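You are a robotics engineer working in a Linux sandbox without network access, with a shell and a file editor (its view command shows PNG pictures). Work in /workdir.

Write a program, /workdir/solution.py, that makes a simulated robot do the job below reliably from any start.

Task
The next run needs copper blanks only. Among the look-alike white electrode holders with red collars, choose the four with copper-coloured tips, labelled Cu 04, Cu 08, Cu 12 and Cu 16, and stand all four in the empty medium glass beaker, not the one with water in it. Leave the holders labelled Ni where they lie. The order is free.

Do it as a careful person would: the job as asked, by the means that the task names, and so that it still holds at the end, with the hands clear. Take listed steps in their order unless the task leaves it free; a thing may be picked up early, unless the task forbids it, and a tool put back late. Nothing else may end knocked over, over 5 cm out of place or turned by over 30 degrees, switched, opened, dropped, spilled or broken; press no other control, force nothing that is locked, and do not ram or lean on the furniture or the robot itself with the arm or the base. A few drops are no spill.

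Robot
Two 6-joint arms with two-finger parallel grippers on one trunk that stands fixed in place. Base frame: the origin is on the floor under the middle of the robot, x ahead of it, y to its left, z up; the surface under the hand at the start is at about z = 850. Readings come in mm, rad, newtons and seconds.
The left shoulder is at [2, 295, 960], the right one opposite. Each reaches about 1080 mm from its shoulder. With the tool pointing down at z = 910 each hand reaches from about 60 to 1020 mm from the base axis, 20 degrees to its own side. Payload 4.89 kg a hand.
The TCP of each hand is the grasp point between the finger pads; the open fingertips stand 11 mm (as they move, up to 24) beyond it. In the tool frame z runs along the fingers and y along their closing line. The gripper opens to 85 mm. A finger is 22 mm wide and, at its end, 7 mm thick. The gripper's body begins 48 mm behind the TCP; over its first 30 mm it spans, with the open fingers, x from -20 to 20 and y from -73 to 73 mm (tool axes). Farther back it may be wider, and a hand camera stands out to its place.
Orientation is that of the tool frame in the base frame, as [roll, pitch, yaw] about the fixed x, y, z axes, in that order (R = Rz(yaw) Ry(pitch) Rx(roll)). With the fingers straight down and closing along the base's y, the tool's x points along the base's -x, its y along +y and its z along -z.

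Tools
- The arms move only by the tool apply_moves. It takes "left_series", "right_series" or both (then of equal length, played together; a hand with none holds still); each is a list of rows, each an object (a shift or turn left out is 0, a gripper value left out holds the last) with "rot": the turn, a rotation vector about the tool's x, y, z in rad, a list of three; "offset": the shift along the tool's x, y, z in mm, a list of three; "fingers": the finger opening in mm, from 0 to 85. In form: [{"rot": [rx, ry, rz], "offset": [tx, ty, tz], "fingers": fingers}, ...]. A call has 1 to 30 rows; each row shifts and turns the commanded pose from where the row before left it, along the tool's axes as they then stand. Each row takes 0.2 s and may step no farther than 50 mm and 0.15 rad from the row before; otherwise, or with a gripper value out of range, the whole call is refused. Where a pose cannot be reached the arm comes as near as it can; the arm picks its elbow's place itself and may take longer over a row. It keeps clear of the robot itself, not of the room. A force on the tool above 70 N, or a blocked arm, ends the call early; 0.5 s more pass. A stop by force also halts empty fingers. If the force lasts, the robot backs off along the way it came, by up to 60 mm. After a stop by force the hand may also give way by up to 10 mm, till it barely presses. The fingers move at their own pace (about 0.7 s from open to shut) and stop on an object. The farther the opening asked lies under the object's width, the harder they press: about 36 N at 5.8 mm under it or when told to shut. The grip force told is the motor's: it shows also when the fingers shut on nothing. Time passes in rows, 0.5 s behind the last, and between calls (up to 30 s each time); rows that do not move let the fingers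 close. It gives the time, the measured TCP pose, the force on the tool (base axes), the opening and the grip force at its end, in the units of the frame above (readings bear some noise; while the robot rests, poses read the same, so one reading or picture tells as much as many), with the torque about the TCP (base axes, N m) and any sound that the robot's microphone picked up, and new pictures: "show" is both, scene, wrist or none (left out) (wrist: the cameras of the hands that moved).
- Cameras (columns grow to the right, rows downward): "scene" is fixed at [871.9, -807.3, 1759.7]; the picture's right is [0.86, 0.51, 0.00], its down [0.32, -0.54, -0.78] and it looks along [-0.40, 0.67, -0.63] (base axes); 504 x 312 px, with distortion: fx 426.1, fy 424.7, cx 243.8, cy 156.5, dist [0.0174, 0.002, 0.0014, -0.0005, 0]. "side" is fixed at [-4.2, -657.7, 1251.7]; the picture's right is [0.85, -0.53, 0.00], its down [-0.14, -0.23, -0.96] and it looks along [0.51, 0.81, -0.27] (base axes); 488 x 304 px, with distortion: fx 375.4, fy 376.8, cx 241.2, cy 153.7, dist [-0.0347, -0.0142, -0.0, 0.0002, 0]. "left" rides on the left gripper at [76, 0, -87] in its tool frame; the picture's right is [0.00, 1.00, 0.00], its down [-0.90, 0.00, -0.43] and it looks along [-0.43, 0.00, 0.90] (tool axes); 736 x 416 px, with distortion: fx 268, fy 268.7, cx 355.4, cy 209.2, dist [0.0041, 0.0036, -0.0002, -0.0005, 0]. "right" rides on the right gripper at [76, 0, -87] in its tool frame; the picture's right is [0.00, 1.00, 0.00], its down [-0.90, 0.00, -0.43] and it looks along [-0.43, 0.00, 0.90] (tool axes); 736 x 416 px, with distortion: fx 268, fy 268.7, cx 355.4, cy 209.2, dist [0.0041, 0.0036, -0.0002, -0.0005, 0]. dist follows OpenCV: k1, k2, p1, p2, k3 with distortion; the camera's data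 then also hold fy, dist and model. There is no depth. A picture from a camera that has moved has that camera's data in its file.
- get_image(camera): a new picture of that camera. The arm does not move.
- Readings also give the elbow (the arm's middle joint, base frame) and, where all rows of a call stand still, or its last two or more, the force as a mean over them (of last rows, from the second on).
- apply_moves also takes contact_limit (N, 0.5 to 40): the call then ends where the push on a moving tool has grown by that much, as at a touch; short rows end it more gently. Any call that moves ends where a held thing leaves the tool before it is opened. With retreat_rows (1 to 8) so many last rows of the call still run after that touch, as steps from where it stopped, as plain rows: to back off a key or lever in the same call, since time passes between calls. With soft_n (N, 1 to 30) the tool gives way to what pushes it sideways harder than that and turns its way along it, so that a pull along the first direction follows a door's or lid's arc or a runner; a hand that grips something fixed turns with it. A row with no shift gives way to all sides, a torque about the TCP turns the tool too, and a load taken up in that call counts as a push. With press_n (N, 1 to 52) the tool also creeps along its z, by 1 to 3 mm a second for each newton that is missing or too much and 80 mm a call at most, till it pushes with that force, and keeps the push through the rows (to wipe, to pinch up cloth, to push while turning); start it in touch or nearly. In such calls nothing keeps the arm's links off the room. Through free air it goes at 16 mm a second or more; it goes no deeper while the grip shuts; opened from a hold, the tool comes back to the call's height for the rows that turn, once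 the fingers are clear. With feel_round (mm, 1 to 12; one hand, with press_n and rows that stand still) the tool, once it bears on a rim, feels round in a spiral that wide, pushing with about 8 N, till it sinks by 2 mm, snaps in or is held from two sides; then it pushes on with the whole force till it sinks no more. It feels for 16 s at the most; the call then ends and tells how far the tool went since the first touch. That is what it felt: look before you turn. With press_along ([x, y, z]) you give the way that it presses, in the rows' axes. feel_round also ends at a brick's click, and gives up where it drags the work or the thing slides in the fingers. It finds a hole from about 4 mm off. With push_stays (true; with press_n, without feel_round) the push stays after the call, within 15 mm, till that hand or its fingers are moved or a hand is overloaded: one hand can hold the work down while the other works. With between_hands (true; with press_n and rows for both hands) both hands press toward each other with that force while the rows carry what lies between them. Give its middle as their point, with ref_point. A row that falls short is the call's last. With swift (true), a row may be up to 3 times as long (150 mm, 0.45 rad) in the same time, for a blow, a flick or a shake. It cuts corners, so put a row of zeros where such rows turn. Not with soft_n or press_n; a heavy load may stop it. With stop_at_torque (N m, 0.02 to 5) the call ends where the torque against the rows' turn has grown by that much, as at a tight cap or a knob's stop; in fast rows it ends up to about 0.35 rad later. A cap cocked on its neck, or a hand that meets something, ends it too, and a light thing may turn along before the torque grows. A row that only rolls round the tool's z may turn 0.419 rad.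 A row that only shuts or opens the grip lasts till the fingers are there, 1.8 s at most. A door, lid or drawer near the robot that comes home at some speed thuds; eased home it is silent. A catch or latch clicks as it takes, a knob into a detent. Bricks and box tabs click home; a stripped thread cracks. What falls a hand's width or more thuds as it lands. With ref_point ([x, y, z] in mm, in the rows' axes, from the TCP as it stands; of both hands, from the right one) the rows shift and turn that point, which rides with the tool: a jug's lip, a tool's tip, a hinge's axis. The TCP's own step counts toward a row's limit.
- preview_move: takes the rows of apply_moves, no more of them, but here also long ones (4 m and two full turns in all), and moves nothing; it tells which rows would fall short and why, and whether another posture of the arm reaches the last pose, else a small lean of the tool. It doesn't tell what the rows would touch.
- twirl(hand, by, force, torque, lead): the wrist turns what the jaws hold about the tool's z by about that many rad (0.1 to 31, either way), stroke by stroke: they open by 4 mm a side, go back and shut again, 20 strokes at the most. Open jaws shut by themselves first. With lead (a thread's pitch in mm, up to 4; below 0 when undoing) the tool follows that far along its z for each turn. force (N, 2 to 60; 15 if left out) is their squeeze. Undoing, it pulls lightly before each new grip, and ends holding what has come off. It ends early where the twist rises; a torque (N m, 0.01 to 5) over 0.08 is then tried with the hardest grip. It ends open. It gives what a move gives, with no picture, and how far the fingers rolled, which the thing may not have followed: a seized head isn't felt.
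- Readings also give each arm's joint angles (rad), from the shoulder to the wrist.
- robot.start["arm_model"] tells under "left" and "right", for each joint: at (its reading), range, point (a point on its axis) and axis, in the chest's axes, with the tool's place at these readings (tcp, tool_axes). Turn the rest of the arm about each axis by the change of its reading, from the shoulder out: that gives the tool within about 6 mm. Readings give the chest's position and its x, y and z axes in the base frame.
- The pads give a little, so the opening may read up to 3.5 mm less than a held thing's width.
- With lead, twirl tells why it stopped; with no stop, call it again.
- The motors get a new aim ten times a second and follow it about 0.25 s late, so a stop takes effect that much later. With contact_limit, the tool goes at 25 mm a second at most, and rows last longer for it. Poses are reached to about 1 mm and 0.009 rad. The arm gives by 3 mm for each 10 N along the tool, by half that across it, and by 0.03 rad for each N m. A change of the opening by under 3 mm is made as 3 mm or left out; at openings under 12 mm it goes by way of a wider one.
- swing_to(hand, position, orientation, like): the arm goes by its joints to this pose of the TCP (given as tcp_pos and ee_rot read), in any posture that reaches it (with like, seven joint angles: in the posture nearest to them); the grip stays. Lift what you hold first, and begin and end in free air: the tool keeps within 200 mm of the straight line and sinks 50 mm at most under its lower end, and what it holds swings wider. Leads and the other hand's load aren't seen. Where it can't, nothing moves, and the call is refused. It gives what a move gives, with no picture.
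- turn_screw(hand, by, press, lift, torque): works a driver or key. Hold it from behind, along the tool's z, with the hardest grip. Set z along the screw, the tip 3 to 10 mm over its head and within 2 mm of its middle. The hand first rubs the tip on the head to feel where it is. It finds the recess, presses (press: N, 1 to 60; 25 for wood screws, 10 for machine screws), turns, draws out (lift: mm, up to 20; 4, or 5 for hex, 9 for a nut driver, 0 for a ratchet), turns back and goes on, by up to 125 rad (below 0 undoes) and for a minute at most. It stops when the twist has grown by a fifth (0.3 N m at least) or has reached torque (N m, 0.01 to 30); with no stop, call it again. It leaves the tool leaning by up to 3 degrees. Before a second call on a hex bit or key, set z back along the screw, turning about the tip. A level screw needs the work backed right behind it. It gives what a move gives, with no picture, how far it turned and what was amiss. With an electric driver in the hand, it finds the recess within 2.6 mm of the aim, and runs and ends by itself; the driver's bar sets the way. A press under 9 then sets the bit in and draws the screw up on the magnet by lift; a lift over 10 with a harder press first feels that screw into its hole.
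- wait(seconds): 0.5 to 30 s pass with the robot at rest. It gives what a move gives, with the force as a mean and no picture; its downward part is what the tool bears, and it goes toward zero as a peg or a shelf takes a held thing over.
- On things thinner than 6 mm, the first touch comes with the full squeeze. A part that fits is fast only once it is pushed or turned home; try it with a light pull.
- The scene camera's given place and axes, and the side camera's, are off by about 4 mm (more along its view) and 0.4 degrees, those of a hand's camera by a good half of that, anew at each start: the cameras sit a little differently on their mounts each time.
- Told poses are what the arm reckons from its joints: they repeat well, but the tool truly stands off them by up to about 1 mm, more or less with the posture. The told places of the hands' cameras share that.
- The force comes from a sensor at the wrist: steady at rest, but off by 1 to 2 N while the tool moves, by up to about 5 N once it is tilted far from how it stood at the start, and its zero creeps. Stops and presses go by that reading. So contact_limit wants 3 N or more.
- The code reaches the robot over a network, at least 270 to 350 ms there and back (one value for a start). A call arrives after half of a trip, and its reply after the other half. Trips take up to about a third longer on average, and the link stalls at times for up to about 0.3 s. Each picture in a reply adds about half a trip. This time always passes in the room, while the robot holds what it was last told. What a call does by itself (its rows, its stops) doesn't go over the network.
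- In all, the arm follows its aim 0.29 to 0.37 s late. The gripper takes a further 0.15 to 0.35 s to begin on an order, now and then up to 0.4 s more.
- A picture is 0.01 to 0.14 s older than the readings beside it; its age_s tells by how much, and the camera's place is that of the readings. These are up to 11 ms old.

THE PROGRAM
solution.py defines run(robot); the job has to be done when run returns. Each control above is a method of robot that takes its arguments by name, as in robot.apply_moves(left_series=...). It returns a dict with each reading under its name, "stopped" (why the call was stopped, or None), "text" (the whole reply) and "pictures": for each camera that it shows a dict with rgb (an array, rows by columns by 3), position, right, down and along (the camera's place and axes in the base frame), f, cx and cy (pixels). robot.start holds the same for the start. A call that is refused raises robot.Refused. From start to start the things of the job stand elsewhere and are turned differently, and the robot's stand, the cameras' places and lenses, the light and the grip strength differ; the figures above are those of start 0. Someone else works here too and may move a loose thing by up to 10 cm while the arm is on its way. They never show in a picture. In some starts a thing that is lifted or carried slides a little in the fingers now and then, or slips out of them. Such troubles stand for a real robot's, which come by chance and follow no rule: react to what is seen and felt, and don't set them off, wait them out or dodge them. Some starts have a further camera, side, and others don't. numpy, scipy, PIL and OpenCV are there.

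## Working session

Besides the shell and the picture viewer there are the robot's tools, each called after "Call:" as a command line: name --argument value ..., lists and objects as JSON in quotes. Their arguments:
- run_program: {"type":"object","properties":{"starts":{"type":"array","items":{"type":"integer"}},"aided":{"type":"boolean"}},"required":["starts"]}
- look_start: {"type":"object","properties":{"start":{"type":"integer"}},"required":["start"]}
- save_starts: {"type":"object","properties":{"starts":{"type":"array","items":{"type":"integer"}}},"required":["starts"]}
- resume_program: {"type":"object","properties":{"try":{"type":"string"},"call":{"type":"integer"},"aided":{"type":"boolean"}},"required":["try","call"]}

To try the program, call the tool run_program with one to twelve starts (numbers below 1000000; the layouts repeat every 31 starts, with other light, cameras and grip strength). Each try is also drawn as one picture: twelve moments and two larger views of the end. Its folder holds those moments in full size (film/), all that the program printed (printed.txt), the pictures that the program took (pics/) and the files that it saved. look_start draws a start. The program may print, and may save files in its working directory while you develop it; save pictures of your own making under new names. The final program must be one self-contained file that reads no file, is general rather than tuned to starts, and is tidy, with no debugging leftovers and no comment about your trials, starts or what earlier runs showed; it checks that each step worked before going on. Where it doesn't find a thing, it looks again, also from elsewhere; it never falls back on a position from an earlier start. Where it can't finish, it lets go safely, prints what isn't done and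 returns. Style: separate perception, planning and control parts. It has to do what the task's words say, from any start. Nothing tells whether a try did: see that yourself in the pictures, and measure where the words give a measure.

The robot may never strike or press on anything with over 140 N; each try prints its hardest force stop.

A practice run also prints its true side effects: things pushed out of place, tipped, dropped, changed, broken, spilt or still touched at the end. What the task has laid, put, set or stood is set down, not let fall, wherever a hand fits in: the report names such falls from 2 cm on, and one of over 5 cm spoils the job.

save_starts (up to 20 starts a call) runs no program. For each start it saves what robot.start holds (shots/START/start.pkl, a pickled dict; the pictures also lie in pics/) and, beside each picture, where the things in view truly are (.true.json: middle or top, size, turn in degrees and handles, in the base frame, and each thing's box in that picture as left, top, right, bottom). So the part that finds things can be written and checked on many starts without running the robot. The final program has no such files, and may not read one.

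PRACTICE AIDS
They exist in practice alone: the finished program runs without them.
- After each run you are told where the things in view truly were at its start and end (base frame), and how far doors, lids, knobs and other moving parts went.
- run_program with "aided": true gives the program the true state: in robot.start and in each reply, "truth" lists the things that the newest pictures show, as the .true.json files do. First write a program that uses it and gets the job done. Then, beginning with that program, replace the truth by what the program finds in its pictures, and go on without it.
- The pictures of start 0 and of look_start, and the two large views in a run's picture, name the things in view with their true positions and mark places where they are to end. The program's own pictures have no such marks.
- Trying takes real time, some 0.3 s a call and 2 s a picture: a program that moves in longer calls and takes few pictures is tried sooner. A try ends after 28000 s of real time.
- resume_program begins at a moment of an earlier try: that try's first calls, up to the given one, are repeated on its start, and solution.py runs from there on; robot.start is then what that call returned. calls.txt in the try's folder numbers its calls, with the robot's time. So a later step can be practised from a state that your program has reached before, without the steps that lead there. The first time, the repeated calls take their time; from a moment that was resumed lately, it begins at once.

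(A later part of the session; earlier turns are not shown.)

View /workdir/view/a.png

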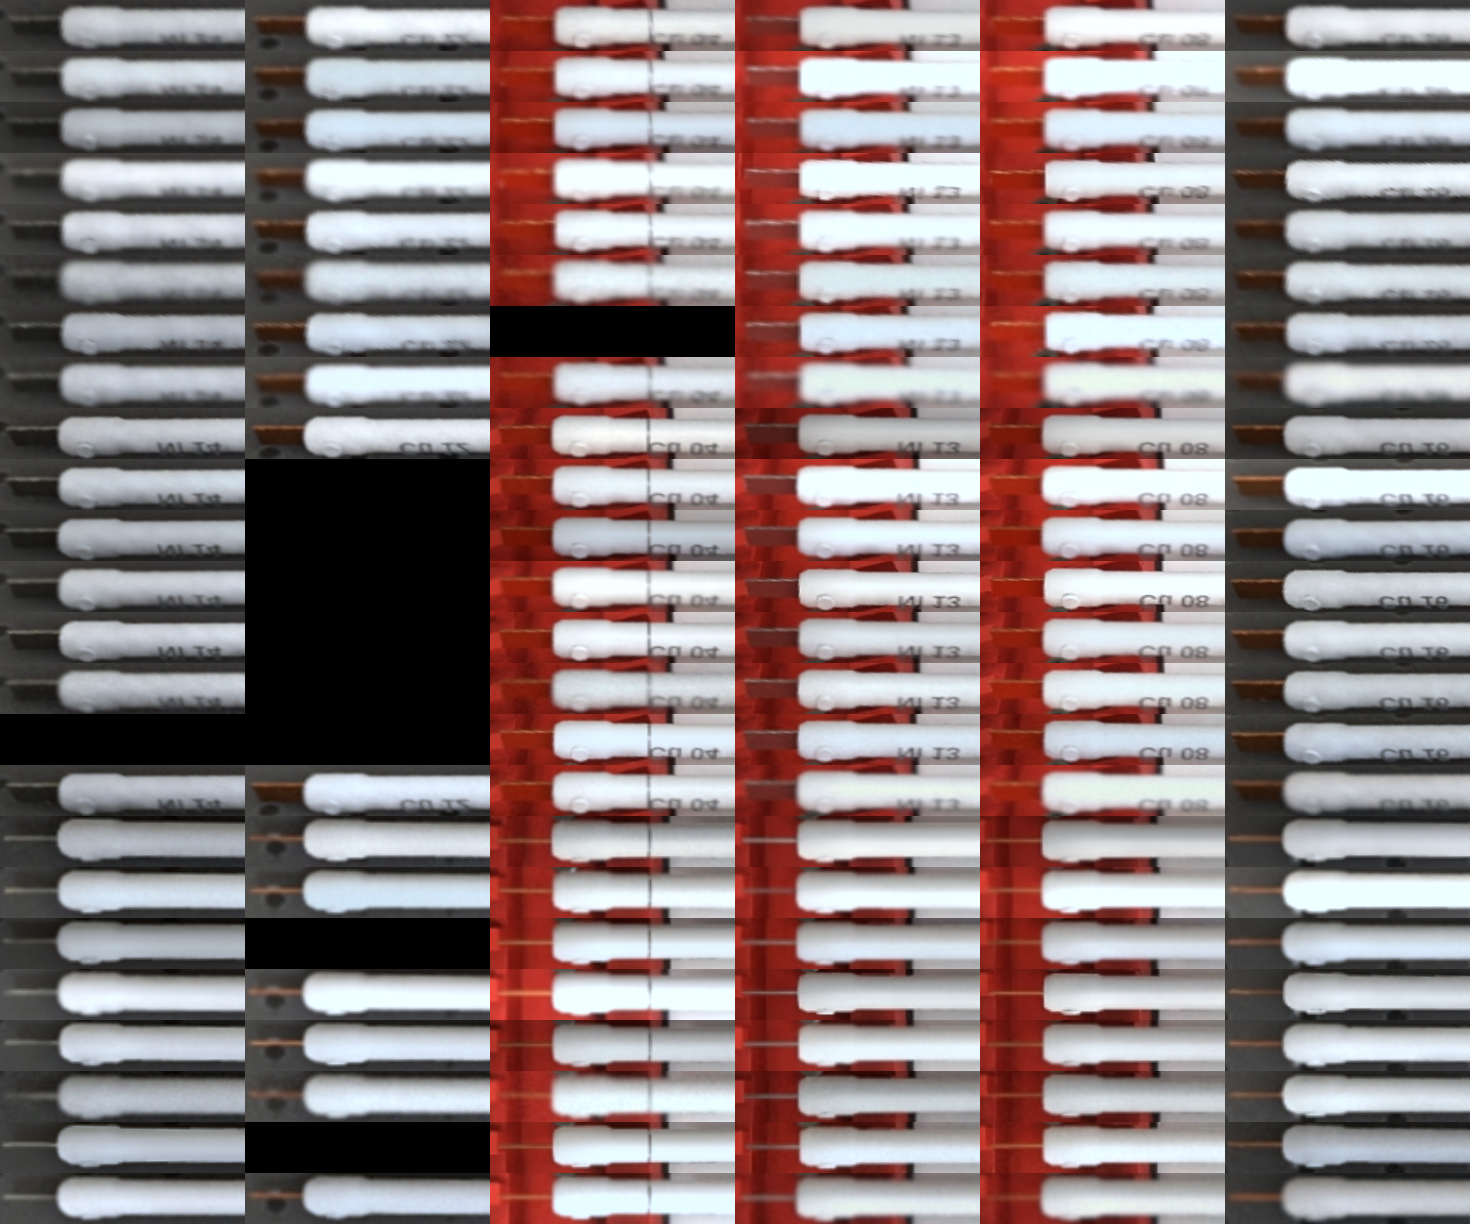

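```bash
cd /workdir && ls -la . src dev runs | head -120 && cat dev/build.sh && cat src/a_head.py src/b_view.py
```

```text
.:
total 68
drwxr-xr-x  9 agent agent  4096 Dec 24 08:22 .
drwxr-xr-x 22 root  root   4096 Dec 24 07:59 ..
drwxr-xr-x  2 agent agent  4096 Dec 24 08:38 dev
drwxr-xr-x  2 agent agent  4096 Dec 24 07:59 pics
drwxr-xr-x 20 agent agent  4096 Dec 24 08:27 runs
drwxr-xr-x 22 agent agent  4096 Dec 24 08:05 shots
-rw-r--r--  1 agent agent 31862 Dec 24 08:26 solution.py
drwxr-xr-x  2 agent agent  4096 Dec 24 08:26 src
drwxr-xr-x  3 agent agent  4096 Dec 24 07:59 start0
drwxr-xr-x  2 agent agent  4096 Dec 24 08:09 view

dev:
total 168
drwxr-xr-x 2 agent agent  4096 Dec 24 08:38 .
drwxr-xr-x 9 agent agent  4096 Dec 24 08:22 ..
-rwxr-xr-x 1 agent agent    57 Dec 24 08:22 build.sh
-rw-r--r-- 1 agent agent   637 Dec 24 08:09 cam.py
-rw-r--r-- 1 agent agent  1932 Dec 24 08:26 collect.py
-rw-r--r-- 1 agent agent   895 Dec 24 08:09 g1.py
-rw-r--r-- 1 agent agent 44710 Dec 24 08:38 ins.pkl
-rw-r--r-- 1 agent agent  2077 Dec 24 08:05 lib0.py
-rw-r--r-- 1 agent agent  2781 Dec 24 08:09 lib1.py
-rw-r--r-- 1 agent agent   586 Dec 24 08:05 listing.py
-rw-r--r-- 1 agent agent   662 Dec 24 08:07 mont.py
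-rw-r--r-- 1 agent agent  1605 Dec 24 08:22 mounts.pkl
-rw-r--r-- 1 agent agent  5087 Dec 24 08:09 proto1.py
-rw-r--r-- 1 agent agent  6429 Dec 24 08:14 proto2.py
-rw-r--r-- 1 agent agent 29930 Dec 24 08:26 sol.py
-rw-r--r-- 1 agent agent   797 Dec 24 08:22 t_b0.py
-rw-r--r-- 1 agent agent   494 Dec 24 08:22 t_cal.py
-rw-r--r-- 1 agent agent  1088 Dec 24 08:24 t_det.py
-rw-r--r-- 1 agent agent   594 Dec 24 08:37 t_ins.py
-rw-r--r-- 1 agent agent   539 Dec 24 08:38 t_ins2.py
-rw-r--r-- 1 agent agent   534 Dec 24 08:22 t_marks.py
-rw-r--r-- 1 agent agent  1005 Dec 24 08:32 t_sur.py
-rw-r--r-- 1 agent agent   359 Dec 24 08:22 util.py

runs:
total 80
drwxr-xr-x 20 agent agent 4096 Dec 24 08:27 .
drwxr-xr-x  9 agent agent 4096 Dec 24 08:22 ..
drwxr-xr-x  4 agent agent 4096 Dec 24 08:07 002_start0
drwxr-xr-x  4 agent agent 4096 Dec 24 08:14 003_start0
drwxr-xr-x  4 agent agent 4096 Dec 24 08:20 004_start1
drwxr-xr-x  4 agent agent 4096 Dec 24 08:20 004_start2
drwxr-xr-x  4 agent agent 4096 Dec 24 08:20 004_start3
drwxr-xr-x  4 agent agent 4096 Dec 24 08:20 004_start4
drwxr-xr-x  4 agent agent 4096 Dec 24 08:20 004_start5
drwxr-xr-x  4 agent agent 4096 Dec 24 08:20 004_start6
drwxr-xr-x  4 agent agent 4096 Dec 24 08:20 004_start7
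drwxr-xr-x  4 agent agent 4096 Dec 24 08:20 004_start8
drwxr-xr-x  4 agent agent 4096 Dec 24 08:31 005_start40
drwxr-xr-x  4 agent agent 4096 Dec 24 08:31 005_start41
drwxr-xr-x  4 agent agent 4096 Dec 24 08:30 005_start42
drwxr-xr-x  4 agent agent 4096 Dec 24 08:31 005_start43
drwxr-xr-x  4 agent agent 4096 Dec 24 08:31 005_start44
drwxr-xr-x  4 agent agent 4096 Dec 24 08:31 005_start45
drwxr-xr-x  4 agent agent 4096 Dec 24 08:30 005_start46
drwxr-xr-x  4 agent agent 4096 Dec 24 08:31 005_start48

src:
total 48
drwxr-xr-x 2 agent agent 4096 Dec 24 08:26 .
drwxr-xr-x 9 agent agent 4096 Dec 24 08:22 ..
-rw-r--r-- 1 agent agent 2724 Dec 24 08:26 a_head.py
-rw-r--r-- 1 agent agent 6546 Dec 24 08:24 b_view.py
-rw-r--r-- 1 agent agent 7747 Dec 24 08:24 c_holders.py
-rw-r--r-- 1 agent agent 4362 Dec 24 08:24 e_beaker.py
-rw-r--r-- 1 agent agent 4558 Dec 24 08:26 f_plan.py
-rw-r--r-- 1 agent agent 3993 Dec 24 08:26 m_control.py
#!/bin/bash
cd /workdir; cat src/[a-y]_*.py > dev/sol.py
"""Stand the four copper electrode holders in the empty beaker.

One hand picks a holder up by its body and offers it to the other, which takes it by the collar,
end on, and lowers it tip first into a free part of the beaker.
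Lengths are in mm and places are in the base frame, unless a name or comment says otherwise.
"""
from dataclasses import dataclass, field
from functools import cached_property, lru_cache
from itertools import combinations, product

import cv2
import numpy as np
from scipy.optimize import least_squares
from scipy.spatial.transform import Rotation

# ------------------------------------------------------------------------------------------------
# Shapes of the robot and of the things
# ------------------------------------------------------------------------------------------------

TABLE_Z = 850.0
WANTED = 4
UP = np.array([0.0, 0.0, 1.0])
AHEAD = np.array([1.0, 0.0, 0.0])
DOWN = np.diag([-1.0, 1.0, -1.0])            # tool axes with the fingers straight down
SIDE = {"left": 1.0, "right": -1.0}

ARM_BASE = np.array([60.0, 420.0, 960.0])    # of the left arm; the right one is its mirror image
ARM_LENGTH, ARM_OFFSET = 817.0, 134.0        # shoulder to wrist; the hand's offset from their plane
WRIST_LINK, TOOL_LENGTH = 100.0, 242.0
CAMERA_AT = np.array([76.0, 0.0, -87.0])     # in the tool frame
FINGER_REACH = 24.5                          # TCP to the ends of nearly shut fingers
FINGER_WIDTH, FINGER_THICKNESS = 22.0, 7.5

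# Stations along a holder, counted from its middle toward the tip.
PIN_END, COLLAR_TOP, COLLAR, COLLAR_END = -59.0, -40.0, -34.0, -28.0
RING, BODY_END, TIP_END = -13.3, 45.0, 59.0
COLLAR_RADIUS, BODY_RADIUS = 7.5, 5.0

RIM_Z, RIM_RADIUS = TABLE_Z + 95.0, 35.7
FLOOR_Z, BORE_RADIUS = TABLE_Z + 3.5, 32.5


def unit(v):
    v = np.asarray(v, float)
    return v / np.maximum(np.linalg.norm(v, axis=-1, keepdims=True), 1e-9)


def flat(v):
    """The level part of a vector."""
    return np.asarray(v, float) * [1.0, 1.0, 0.0]


def at_height(point, z):
    return np.array([point[0], point[1], z], float)


def level_distance(a, b):
    return float(np.hypot(a[0] - b[0], a[1] - b[1]))


def direction(yaw, pitch=0.0):
    """Unit vector(s) with this heading and this rise over the level."""
    yaw, pitch = np.broadcast_arrays(yaw, pitch)
    return np.stack([np.cos(yaw) * np.cos(pitch), np.sin(yaw) * np.cos(pitch), np.sin(pitch)], -1)


def turn(axis, degrees):
    return Rotation.from_rotvec(unit(axis) * np.radians(degrees)).as_matrix()


def frame(z, x_hint):
    """Tool axes with this z, and with x as near to the hint as it can be."""
    z = unit(z)
    x = unit(x_hint - z * np.dot(x_hint, z))
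    return np.column_stack([x, np.cross(z, x), z])


# ------------------------------------------------------------------------------------------------
# Perception: pictures
# ------------------------------------------------------------------------------------------------

class View:
    """A hand camera's picture. `mount` corrects the camera's told pose: a shift and a turn."""

    def __init__(self, picture, mount=np.zeros(6)):
        self.picture = picture
        told = np.column_stack([picture["right"], picture["down"], picture["along"]])
        self.origin = np.asarray(picture["position"], float) + told @ mount[:3]
        self.axes = told @ Rotation.from_rotvec(mount[3:]).as_matrix()
        self.focal = np.array([picture["f"], picture.get("fy", picture["f"])], float)
        self.centre = np.array([picture["cx"], picture["cy"]], float)
        self.dist = np.asarray(picture.get("dist", np.zeros(5)), float)
        self.size = np.array(picture["rgb"].shape[1::-1])

    @cached_property
    def rgb(self):
        """The colours, balanced so that the grey things which fill most of the view are grey."""
        rgb = self.picture["rgb"].astype(np.float32)
        low, high = rgb.min(2), rgb.max(2)
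        grey = rgb[(low > 0.6 * high) & (low > 40) & (high < 245)]
        if len(grey) < 500:
            return rgb
        return rgb / np.median(grey / grey.mean(1, keepdims=True), axis=0)

    @cached_property
    def shade(self):
        """The logarithm of the brightness."""
        return np.log(self.rgb.mean(2) + 10)

    @cached_property
    def paint(self):
        """For each pixel, from 0 to 1: how red it is, and how white."""
        r, g, b = cv2.split(self.rgb)
        red = np.clip(((r - g - 1.5 * np.maximum(g - b, 0)) / (r + 30.0) - 0.08) / 0.3, 0, 1)
        low = np.minimum(np.minimum(r, g), b)
        return cv2.merge([red, np.clip(low / 200.0, 0, 1.25) * (1 - red)])

    def project(self, points):
        local = (np.asarray(points) - self.origin) @ self.axes
        depth = np.maximum(local[..., 2], 1e-3)
        x, y = np.clip(local[..., 0] / depth, -3, 3), np.clip(local[..., 1] / depth, -3, 3)
        k1, k2, p1, p2, k3 = self.dist
        r2 = np.minimum(x * x + y * y, 3.0)
        gain = 1 + r2 * (k1 + r2 * (k2 + r2 * k3))
        bent = np.stack([x * gain + 2 * p1 * x * y + p2 * (r2 + 2 * x * x),
                         y * gain + 2 * p2 * x * y + p1 * (r2 + 2 * y * y)], -1)
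        return self.centre + self.focal * bent

    def rays(self, pixels):
        lens = np.array([[self.focal[0], 0, self.centre[0]], [0, self.focal[1], self.centre[1]],
                         [0, 0, 1]])
        xy = cv2.undistortPoints(np.asarray(pixels, float).reshape(-1, 1, 2), lens, self.dist)
        return unit(np.column_stack([xy[:, 0], np.ones(len(xy))]) @ self.axes.T)

    def on_level(self, pixels, z):
        rays = self.rays(pixels)
        return self.origin + rays * ((z - self.origin[2]) / np.minimum(rays[:, 2:], -1e-3))

    def sees(self, points):
        """Whether points are in the picture and clear of the hand's own fingers."""
        pixels = self.project(points)
        inside = np.all((pixels > 3) & (pixels < self.size - 4), axis=-1)
        x, y = np.moveaxis((pixels - self.centre) / self.focal, -1, 0)
        gap = self.picture["opening"] / 280.0 - 0.02
        hidden = (y > 0.06 + 0.55 * np.maximum(np.abs(x) - gap - 0.22, 0)) & \
                 ((np.abs(x) > gap) | (y > 0.6))
        return inside & ~hidden

    def sample(self, image, points):
        """What an image of this view holds where these points show."""
        pixels = self.project(points).astype(np.float32)
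        count = pixels.size // 2
        table = np.resize(pixels, (count // 1024 + 1, 1024, 2))
        values = cv2.remap(image, table, None, cv2.INTER_LINEAR, borderMode=cv2.BORDER_REPLICATE)
        return values.reshape(-1, *image.shape[2:])[:count].reshape(pixels.shape[:-1]
                                                                    + image.shape[2:])


def level_grid(middle, half, step, z):
    """A square of points on a level; the first index runs along x and the second along y."""
    steps = np.arange(-half, half + step / 2, step)
    x, y = np.meshgrid(middle[0] + steps, middle[1] + steps, indexing="ij")
    return np.stack([x, y, np.full_like(x, z)], -1)


def blur(image, sigma):
    return cv2.GaussianBlur(image, (0, 0), sigma)


def peaks(image, floor, spacing):
    """Indices of the local maxima above the floor, best first."""
    top = cv2.dilate(image, np.ones((2 * spacing + 1, 2 * spacing + 1), np.uint8))
    found = np.argwhere((image >= top) & (image > floor))
    return found[np.argsort(-image[tuple(found.T)])]


def table_marks(view, middle):
    """Pixels of the small dark marks on the table (its holes) around a place."""
    grid = level_grid(middle, 150.0, 0.5, TABLE_Z)
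    shade = view.sample(view.shade, grid)
    ground = cv2.resize(cv2.medianBlur(shade[::6, ::6].copy(), 5), shade.shape)
    dark = blur(np.clip(ground - shade, 0, 0.35), 3.5)
    spots = grid[tuple(peaks(dark, 0.08, 16).T)]
    return view.project(spots[view.sees(spots)])


def fit_mount(pictures, middle):
    """The correction of a camera's pose with which the table looks the same from all sides."""
    marks = [table_marks(View(picture), middle) for picture in pictures]
    usable = [i for i, found in enumerate(marks) if len(found) >= 10]
    spread = np.array([2.5, 2.5, 3.5, 0.005, 0.005, 0.005])

    def placed(scaled):
        views = [View(picture, scaled * spread) for picture in pictures]
        return views, {i: views[i].on_level(marks[i], TABLE_Z) for i in usable}

    def misfit(scaled, pairs):
        views, spots = placed(scaled)
        errors = np.concatenate([views[j].project(spots[i][a]) - marks[j][b]
                                 for i, j, a, b in pairs]).ravel()
        return np.concatenate([0.5 * errors / (1 + errors ** 2) ** 0.25, scaled])

    scaled = np.zeros(6)
    for gate, reach in ((11.0, 1), (5.0, 2), (3.0, len(pictures))):
        spots, pairs = placed(scaled)[1], []
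        for i, j in combinations(usable, 2):
            if j - i <= reach:
                gaps = np.linalg.norm(spots[i][:, None] - spots[j], axis=2)
                near = np.flatnonzero(gaps.min(1) < gate)
                pairs.append((i, j, near, gaps.argmin(1)[near]))
        if sum(len(pair[2]) for pair in pairs) < 40:
            return None
        scaled = least_squares(misfit, scaled, args=(pairs,)).x
    return scaled * spread if np.abs(scaled).max() < 5 else None
```

```bash
cd /workdir && cat src/c_holders.py src/e_beaker.py
```

```text
# ------------------------------------------------------------------------------------------------
# Perception: holders
# ------------------------------------------------------------------------------------------------

@dataclass(eq=False)
class Holder:
    middle: np.ndarray
    axis: np.ndarray                # from the collar toward the tip

    def at(self, station):
        return self.middle + np.multiply.outer(station, self.axis)

    def apart(self, other):
        """The larger of the distances between the two collars and between the two tips."""
        ends = [COLLAR, BODY_END]
        return float(np.linalg.norm(self.at(ends) - other.at(ends), axis=1).max())


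def facing_points(view, middles, axes, pattern):
    """Points on holders. A pattern's rows are (station, to the side, toward the camera)."""
    side = unit(np.cross(axes, view.origin - middles))
    basis = np.stack([axes, side, np.cross(side, axes)], -2)
    return middles[..., None, :] + np.asarray(pattern, float) @ basis


def paint_on(view, middles, axes, pattern):
    """Redness and whiteness at a pattern's points."""
    values = view.sample(view.paint, facing_points(view, middles, axes, pattern))
    return values[..., 0], values[..., 1]


def rough_likeness(view, middles, axes):
    """From 0 to 1: a red collar on a long white body, at least one of them standing out."""
    def look(pattern):
        return paint_on(view, middles, axes, pattern)

    collar = look([(COLLAR, side, 0) for side in (-3, 0, 3)])[0].mean(-1)
    body = look([(station, 0, 0) for station in (-21, -6, 4, 14, 24, 34)])[1]
    bare_collar = 1 - look([(COLLAR, -13, 0), (COLLAR, 13, 0), (COLLAR - 15, 0, 0)])[0].max(-1)
    flanks = look([(station, side, 0) for side in (-8.5, 8.5) for station in (14, 24, 34)])[1]
    flank = np.maximum(flanks[..., :3].mean(-1), flanks[..., 3:].mean(-1))
    bare_body = np.clip((body[..., 3:].mean(-1) - flank) / 0.5, 0, 1)
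    white = np.clip((0.5 * (body.min(-1) + body.mean(-1)) - 0.35) / 0.4, 0, 1)
    return collar * white * (0.7 * bare_body + 0.3 * bare_collar)


def outline_contrasts(view, middles, axes, reach):
    """How sharply the collar's edges, the body's edges and the black ring show at these poses."""
    def step(channel, edges):
        edges = np.array(edges, float)
        inner, outer = (facing_points(view, middles, axes, edges[:, :3] + way * edges[:, 3:])
                        for way in (-reach, reach))
        return (view.sample(view.paint, inner) - view.sample(view.paint, outer))[..., channel]

    def around(radius):
        return [(radius * np.sin(a), radius * np.cos(a)) for a in (-0.7, 0.0, 0.7)]

    sides = step(0, [(s, w * COLLAR_RADIUS, 0, 0, w, 0) for s in (-38, -34, -30) for w in (-1, 1)])
    lower = step(0, [(COLLAR_END, y, z, 1, 0, 0) for y, z in around(COLLAR_RADIUS)])
    upper = np.maximum(*(step(0, [(COLLAR_TOP, y, way * z, -1, 0, 0)
                                  for y, z in around(COLLAR_RADIUS)[::2]]).mean(-1)
                         * (way * np.sum((view.origin - middles - COLLAR_TOP * axes) * axes, -1) > 0)
                         for way in (-1, 1)))
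    collar = 0.5 * sides.mean(-1) + 0.25 * (lower.mean(-1) + upper)
    flanks = step(1, [(s, w * (BODY_RADIUS + 0.5 * (s > 28)), 0, 0, w, 0)
                      for s in (-21, -6, 6, 20, 25, 31, 36, 41) for w in (-1, 1)])
    body = 0.85 * flanks.mean(-1) + 0.15 * step(1, [(BODY_END, y, 0, 1, 0, 0)
                                                    for y in (-3, 3)]).mean(-1)
    before, on, after = (paint_on(view, middles, axes, [(RING + shift, y, z) for y, z in
                                                        around(BODY_RADIUS)])[1].mean(-1)
                         for shift in (-reach - 1.5, 0.0, reach + 1.5))
    return np.stack([collar, body, np.maximum(np.minimum(before, after) - on, 0)], -1)


def search(score, spread, rounds=12, count=300):
    """The parameters near zero that score best; score(batch, progress from 0 to 1)."""
    random = np.random.default_rng(0)
    spread = np.asarray(spread, float)
    mean, cover = np.zeros(len(spread)), np.eye(len(spread))
    for progress in np.linspace(0, 1, rounds):
        batch = random.multivariate_normal(mean, cover, count)
        best = batch[np.argsort(-score(batch * spread, progress))[:count // 8]]
        mean, cover = best.mean(0), 0.8 * np.cov(best.T) + 0.2 * cover
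    return mean * spread


def fit_holder(views, guess, shift=(4.0, 4.0, 5.0), swing=(0.1, 0.15), across=None):
    """The pose near the guess that fits the views best, and its three contrasts.

    `shift` is the doubt along the holder, `across` it and normal to both; `swing` is the doubt
    about its direction toward the last two.
    """
    across = unit(np.cross(UP, guess.axis)) if across is None else across
    basis = np.array([guess.axis, across, np.cross(guess.axis, across)])
    spread = np.array([*shift, *swing])

    def poses(batch):
        return guess.middle + batch[..., :3] @ basis, unit(guess.axis + batch[..., 3:] @ basis[1:])

    def contrasts(batch, reach):
        return np.mean([outline_contrasts(view, *poses(batch), reach) for view in views], axis=0)

    def score(batch, progress):
        return contrasts(batch, max(3.5 - 4 * progress, 0.9)) @ [1.0, 1.5, 0.7] \
            - 0.004 * ((batch / spread) ** 2).sum(-1)

    best = search(score, spread)
    return Holder(*poses(best)), contrasts(best, 2.0)


def is_holder(contrasts):
    collar, body, ring = contrasts
    return ring > 0.08 and collar > 0.15 and collar + body > 0.6


def sightings(view):
    """Rough poses of what may be lying holders in one view, each with its likeness."""
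    red, white = cv2.split(view.paint)
    near_white = cv2.dilate(white, np.ones((25, 25), np.uint8)) > 0.55
    pixels = np.argwhere((cv2.erode(red, np.ones((3, 3), np.uint8)) > 0.6) & near_white)[:, ::-1]
    if len(pixels) == 0:
        return []
    collars = view.on_level(pixels, TABLE_Z + 8.0)
    collars = collars[np.unique(np.round(collars / 4.0), axis=0, return_index=True)[1]]
    collars = collars[view.sees(collars) & (np.linalg.norm(collars - view.origin, axis=1) < 620)]
    yaws = np.radians(np.arange(0, 360, 5))
    beside = view.sample(view.paint, collars[:, None] + 13.0 * direction(yaws))[..., 1]
    which, heading = np.nonzero(beside > 0.5)
    if len(which) == 0:
        return []
    axes = np.concatenate([direction(yaws[heading], pitch) for pitch in (-0.03, 0.3)])
    collars = np.tile(collars[which], (2, 1))
    likeness = rough_likeness(view, collars - COLLAR * axes, axes)
    found = []
    while likeness.max() > 0.28 and len(found) < 24:
        i = likeness.argmax()
        found.append((likeness[i], Holder(collars[i] - COLLAR * axes[i], axes[i])))
        likeness[np.linalg.norm(collars - collars[i], axis=1) < 14] = 0
    return found


def showing(views, holder):
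    """The views that show the whole of a holder, nearest first."""
    clear = [view for view in views if view.sees(holder.at([COLLAR_TOP, 0, BODY_END])).all()]
    return sorted(clear, key=lambda view: np.linalg.norm(view.origin - holder.middle))


def find_holders(views):
    """All lying holders that the views show."""
    guesses = sorted((s for view in views for s in sightings(view)), key=lambda s: -s[0])
    tried, found = [], []
    for _, guess in guesses:
        clear = showing(views, guess)[:4]
        if not clear or any(guess.apart(other) < 12 for other in tried + found):
            continue
        tried.append(guess)
        holder, contrasts = fit_holder(clear, guess, shift=(5.0, 4.0, 7.0))
        if is_holder(contrasts) and all(holder.apart(other) > 10 for other in found):
            found.append(holder)
    return found


# ------------------------------------------------------------------------------------------------
# Perception: the beaker and what stands in it
# ------------------------------------------------------------------------------------------------

@dataclass(eq=False)
class Beaker:
    middle: np.ndarray              # of the rim
    holders: list = field(default_factory=list)


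def rim_likeness(views, middles, radius=RIM_RADIUS, count=48):
    """The share of a level circle along which the views show a thin bright line."""
    spokes = direction(np.linspace(0, 2 * np.pi, count, endpoint=False))
    circle = middles[..., None, :] + np.multiply.outer(radius, spokes)
    total = seen = 0.0
    for view in views:
        inner, on, outer = (view.sample(view.shade, circle + step * spokes) for step in (-3, 0, 3))
        clear = view.sees(circle) & (np.maximum(inner, outer) < np.log(190.0))
        line = np.tanh((on - 0.5 * (inner + outer) - 0.4 * np.abs(inner - outer)) / 0.1)
        total = total + (np.maximum(line, -0.15) * clear).sum(-1)
        seen = seen + clear.sum(-1)
    return total / np.maximum(seen, 0.6 * count * min(len(views), 2))


def rim_candidates(views, middle, half):
    """Places within a square at which a rim of the beaker's size may be, best first."""
    step, total, seen = 1.5, 0.0, 0.0
    grid = level_grid(middle, half + RIM_RADIUS, step, RIM_Z)
    spokes = direction(np.linspace(0, 2 * np.pi, 32, endpoint=False))

    def shifted(image, by):
        matrix = np.array([[1, 0, -by[1] / step], [0, 1, -by[0] / step]])
        return cv2.warpAffine(image, matrix, image.shape[::-1])

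    for view in views:
        shade = blur(view.sample(view.shade, grid), 0.5)
        clear = (view.sees(grid) & (np.linalg.norm(grid - view.origin, axis=-1) < 520)
                 & (shade < np.log(190.0))).astype(np.float32)
        for spoke in spokes[:16]:
            inner, outer = shifted(shade, -4 * spoke), shifted(shade, 4 * spoke)
            line = np.clip((shade - 0.5 * (inner + outer) - 0.4 * np.abs(inner - outer)) / 0.1,
                           -0.15, 1) * clear
            for way in (-RIM_RADIUS, RIM_RADIUS):
                total, seen = total + shifted(line, way * spoke), seen + shifted(clear, way * spoke)
    likeness = (total / np.maximum(seen, 0.6 * len(spokes) * min(len(views), 2))).astype(np.float32)
    return list(grid[tuple(peaks(likeness, 0.1, 20)[:4].T)])


def fit_rim(views, guess):
    """The middle of the rim near the guess, and its likeness."""
    def middles(batch):
        return at_height(guess, RIM_Z) + batch @ np.eye(3)[:2]

    best = search(lambda batch, _: rim_likeness(views, middles(batch)), [2.0, 2.0], 5, 80)
    return middles(best), float(rim_likeness(views, middles(best)))


def find_rims(views, middle, half):
    """Rims of the medium beaker's width and height in a square: (middle, likeness), best first."""
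    rims = [fit_rim(views, guess) for guess in rim_candidates(views, middle, half)]
    return sorted(rims, key=lambda rim: -rim[1])


def standing_holders(views, rim):
    """The holders in the beaker: red discs at the rim's height, and white lines to its floor."""
    grid = level_grid(rim, 42.0, 1.0, RIM_Z)
    reds = [np.where(view.sees(grid), view.sample(view.paint, grid)[..., 0], np.nan)
            for view in views]
    red = np.nan_to_num(np.fmin.reduce(reds)).astype(np.float32)
    disc = cv2.getStructuringElement(cv2.MORPH_ELLIPSE, (15, 15)).astype(np.float32)
    inside = np.linalg.norm(grid - rim, axis=-1) < BORE_RADIUS - 3
    tips = level_grid(rim, 30.0, 2.0, FLOOR_Z).reshape(-1, 3)
    tips = tips[np.linalg.norm(flat(tips - rim), axis=1) < BORE_RADIUS - 2]
    holders = []
    while True:
        cover = blur(cv2.filter2D(red, -1, disc / disc.sum()), 1.0) * inside
        if cover.max() < 0.5:
            return holders
        collar = grid[np.unravel_index(cover.argmax(), cover.shape)]
        red[np.linalg.norm(grid - collar, axis=-1) < COLLAR_RADIUS + 1] = 0
        axes = unit(tips - collar)
        lines = collar + axes[:, None] * np.arange(12.0, 78.0, 4.0)[:, None]
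        fit = sum(np.minimum(view.sample(view.paint, lines) @ [0.6, 1.0], 0.8).mean(1)
                  for view in views)
        axis = unit(np.exp((fit - fit.max()) / 0.02) @ axes)
        holders.append(Holder(collar - COLLAR * axis, axis))
```

```bash
cd /workdir && cat src/f_plan.py src/m_control.py dev/collect.py dev/util.py
```

```text
# ------------------------------------------------------------------------------------------------
# Planning: poses of the hands, reach and clearance
# ------------------------------------------------------------------------------------------------

@dataclass(eq=False)
class Pose:
    position: np.ndarray
    axes: np.ndarray

    def shifted(self, by):
        return Pose(self.position + by, self.axes)

    def backed(self, distance):
        return self.shifted(-distance * self.axes[:, 2])

    def place(self, local_points):
        return self.position + local_points @ self.axes.T

    def carry(self, local):
        """A holder that is given in the tool frame, in the base frame."""
        return Holder(self.place(local.middle), self.axes @ local.axis)

    def relative(self, holder):
        """A holder that is given in the base frame, in the tool frame."""
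        return Holder((holder.middle - self.position) @ self.axes, holder.axis @ self.axes)


def downward(position, yaw=0.0):
    return Pose(np.asarray(position, float), turn(UP, yaw) @ DOWN)


def rest_pose(hand):
    return downward([285.0, SIDE[hand] * 350.0, 1150.0])


def arm_plane(hand, pose):
    """The wrist as seen from the arm's base, and the heading of the arm's plane."""
    wrist = pose.backed(TOOL_LENGTH).position - ARM_BASE * [1.0, SIDE[hand], 1.0]
    offset = np.arcsin(ARM_OFFSET / max(np.hypot(*wrist[:2]), ARM_OFFSET))
    return wrist, np.arctan2(wrist[1], wrist[0]) + SIDE[hand] * offset


def swing_and_twist(hand, pose):
    """The tool's lean from straight down, and its yaw counted within the last joint's range."""
    normal = np.cross(-UP, pose.axes[:, 2])
    swing = unit(normal) * np.arctan2(np.linalg.norm(normal), -pose.axes[2, 2])
    rest = Rotation.from_rotvec(-swing).as_matrix() @ pose.axes @ DOWN
    heading = arm_plane(hand, pose)[1]
    twist = np.arctan2(rest[1, 0], rest[0, 0]) - heading
    return swing, heading + (twist + np.pi) % (2 * np.pi) - np.pi


def within_reach(hand, pose):
    wrist, heading = arm_plane(hand, pose)
    ahead = direction(heading)
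    link = unit(np.cross(pose.axes[:, 2], np.cross(UP, ahead)))
    forearm_end = wrist - WRIST_LINK * link
    return (np.hypot(forearm_end @ ahead, forearm_end[2]) < ARM_LENGTH - 12
            and wrist @ ahead > 110
            and abs(swing_and_twist(hand, pose)[1] - heading) < np.radians(166))


def way_between(hand, start, end, stride, turn_stride=0.13):
    """Poses along a straight way, on which the last joint stays within its range."""
    (swing_a, twist_a), (swing_b, twist_b) = (swing_and_twist(hand, p) for p in (start, end))
    angle = np.linalg.norm(swing_b - swing_a) + abs(twist_b - twist_a)
    length = np.linalg.norm(end.position - start.position)
    count = int(max(length / stride, angle / turn_stride)) + 1
    return [Pose(start.position + t * (end.position - start.position),
                 Rotation.from_rotvec(swing_a + t * (swing_b - swing_a)).as_matrix()
                 @ turn(UP, np.degrees(twist_a + t * (twist_b - twist_a))) @ DOWN)
            for t in np.arange(1, count + 1) / count]


@lru_cache(maxsize=None)
def hand_outline(opening):
    """Points on the outside of a hand with its camera, in the tool frame."""
    half, sunk = opening / 2, 13.5 * (opening / 85.0) ** 2.5
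    profile = np.array([(-92, 62 + 0.13 * opening, 20), (-64, 64 + 0.11 * opening, 20),
                        (-22 - sunk, half + 31, 17), (-10 - sunk, half + 9, 11),
                        (FINGER_REACH - sunk, half + FINGER_THICKNESS, 11)])
    points = []
    for z in np.linspace(profile[0, 0], profile[-1, 0], 15):
        y, x = (np.interp(z, profile[:, 0], profile[:, k]) for k in (1, 2))
        points += [(a * x, b * y, z) for a in (-1, 0, 1) for b in (-1, -0.5, 0, 0.5, 1)]
    spokes = direction(np.linspace(0, 2 * np.pi, 16, endpoint=False))
    for z in range(-80, -300, -20):
        points += list(spokes * (39 if z > -140 else 47) + z * UP)
    box = np.array(list(product((-23, 0, 23), (-23, 0, 23), (2, -28))), float)
    points += list(CAMERA_AT + box @ turn([0, 1, 0], -25.5).T)
    return np.array(points)


def beaker_clearance(points, beaker):
    """How far points keep from the beaker and from the pins that stand out of it."""
    out = np.linalg.norm(flat(points - beaker.middle), axis=-1) - (RIM_RADIUS + 5)
    over = points[..., 2] - (RIM_Z + (28 if beaker.holders else 2))
    outside = np.hypot(np.maximum(out, 0), np.maximum(over, 0))
    return float(np.min(outside + np.minimum(np.maximum(out, over), 0)))


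# ------------------------------------------------------------------------------------------------
# Control: the arms
# ------------------------------------------------------------------------------------------------

CLEAR_Z = TABLE_Z + 135.0                    # what travels keeps above this
OPEN = 85.0


class Setback(Exception):
    """A step did not work."""


class Arm:
    """One arm with its gripper and camera."""

    def __init__(self, robot, hand):
        self.robot, self.hand = robot, hand
        self.reading = robot.start
        self.aim = self.pose
        self.mount = np.zeros(6)
        self.held = None            # the holder in the fingers, in the tool frame

    @property
    def pose(self):
        return Pose(np.array(self.reading[self.hand + "_tcp_pos"], float),
                    Rotation.from_euler("xyz", self.reading[self.hand + "_ee_rot"]).as_matrix())

    @property
    def opening(self):
        return self.reading[self.hand + "_grip_width"]

    @property
    def outline(self):
        points = hand_outline(round(min(max(self.opening, 0.0), OPEN)))
        if self.held is None:
            return points
        return np.vstack([points, self.held.at(np.linspace(PIN_END, TIP_END, 9))])

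    def look(self):
        picture = self.robot.get_image(camera=self.hand)["pictures"][self.hand]
        return View({**picture, "opening": self.opening}, self.mount)

    def play(self, rows, **options):
        self.reading = self.robot.apply_moves(**{self.hand + "_series": rows}, **options)
        return self.reading["stopped"]

    def set_fingers(self, opening):
        self.play([{"fingers": opening}])
        return self.opening

    def drive(self, goal, stride, fingers=None, **options):
        """Go straight toward a pose. Returns why the arm stopped early, or None."""
        poses = [self.aim] + way_between(self.hand, self.aim, goal, stride)
        rows = [{"offset": ((b.position - a.position) @ a.axes).tolist(),
                 "rot": Rotation.from_matrix(a.axes.T @ b.axes).as_rotvec().tolist()}
                for a, b in zip(poses, poses[1:])]
        if fingers is not None:
            rows[0]["fingers"] = fingers
        stopped = None
        while rows and not stopped:
            stopped, rows = self.play(rows[:30], **options), rows[30:]
        miss = self.pose.position - goal.position
        skew = Rotation.from_matrix(self.pose.axes @ goal.axes.T).as_rotvec()
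        if not stopped and (np.linalg.norm(miss) > 5 or np.linalg.norm(skew) > 0.05):
            stopped = "the pose was not reached"
        # Rows count from the commanded pose, which the readings tell only with some scatter.
        trust = 1.0 if stopped else 0.3
        self.aim = Pose(goal.position + trust * miss,
                        Rotation.from_rotvec(trust * skew).as_matrix() @ goal.axes)
        return stopped

    def move(self, goal, stride=40.0, fingers=None):
        """Go straight to a pose through free air."""
        stopped = self.drive(goal, stride, fingers)
        if stopped:
            raise Setback(f"the {self.hand} hand stopped on its way: {stopped}")

    def feel(self, goal, stride):
        """Go slowly toward a pose. True if the hand touched something and stopped."""
        return bool(self.drive(goal, stride, contact_limit=3.5))

    def travel(self, goal, fingers=None):
        """Go to a pose by a way that leads over everything near the work."""
        lowest = min((self.outline @ pose.axes[2]).min()
                     for pose in [self.aim] + way_between(self.hand, self.aim, goal, 200.0))
        height = CLEAR_Z - lowest
        stride = 40.0 if self.held is None else 30.0
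        if self.aim.position[2] < height - 5:
            self.move(Pose(at_height(self.aim.position, height), self.aim.axes), stride)
        if goal.position[2] < height - 5:
            self.move(Pose(at_height(goal.position, height), goal.axes), stride, fingers)
        self.move(goal, stride, fingers)


import pickle,builtins
LOG=open('log.txt','w',buffering=1); N=[0]
def print(*a): builtins.print(*a,file=LOG)
def save(arm,name,**kw):
    v=arm.look(); N[0]+=1
    pickle.dump({**v.picture,'cam':arm.hand,'mount':arm.mount,**kw},open(f'p_{N[0]:03d}_{name}.pkl','wb')); return v
def run(robot):
    T=robot.start['truth']; pickle.dump(T,open('truth.pkl','wb'))
    o=min([np.array(t['centre']) for t in T if t['name']=='electrode holder' and t['centre'][2]<860],key=lambda h:h[1])-np.array([371,-130,856.])
    arms={h:Arm(robot,h) for h in SIDE}; views=[]
    for a in arms.values(): a.travel(rest_pose(a.hand)); print(a.reading[a.hand+'_joint angles'])
    for h,a in arms.items():
        sg=SIDE[h]; V=[]
        for x,y,z,yaw in [(380,300,1150,0),(400,220,1040,-75),(430,160,1040,0),(400,140,1040,75),(400,40,1130,0),(600,20,1110,0),(620,160,1110,0),(540,300,1150,0)]:
            a.travel(downward([x,sg*y,z],sg*yaw)); V.append(save(a,'survey'))
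        a.mount=fit_mount([v.picture for v in V[:5]],(420,sg*170)); print(a.mount)
        views+=[View(v.picture,a.mount) for v in V]
        a.travel(rest_pose(h))
    rims=find_rims(views,(500,0),450); print(rims)
    beaker=Beaker(rims[0][0])
    for k,(c,tilt) in enumerate([((371,330,856),88),((431,190,856),88),((660,100,870),109),((660,-8,870),109),((660,-116,870),108),((371,-130,856),88)]):
        c=np.array(c)+o; t=np.radians(tilt); ax=np.array([np.sin(t),0,-np.cos(t)])
        a=arms['left' if k<3 else 'right']
        if k==3: arms['left'].travel(rest_pose('left'))
        for name,d,z in [('hiM',(50,-190),1005),('hiP',(50,150),1005),('top',(60,0),c[2]+55),('loM',(50,-130),c[2]+55),('loP',(60,80),c[2]+55),('miM',(70,-70),c[2]+55)]:
            p=downward([c[0]+d[0],c[1]+d[1],z])
            if within_reach(a.hand,p.shifted((1000-z)*UP)) and beaker_clearance(p.place(hand_outline(85)),beaker)>12:
                a.travel(p); save(a,f'ins{k}{name}',c=c,ax=ax)
import pickle,glob,numpy as np,cv2,time,sys
np.set_printoptions(suppress=True,precision=2,linewidth=200)
from sol import *
def L(f):
    P=pickle.load(open(f,'rb'))
    if 'opening' not in P: P['opening']=P['read'].get(P['cam']+'_grip_width',85)
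    P['file']=f
    return P
def pics(d,pat='*'): return [L(f) for f in sorted(glob.glob(f'{d}/p_*_{pat}.pkl'))]
```

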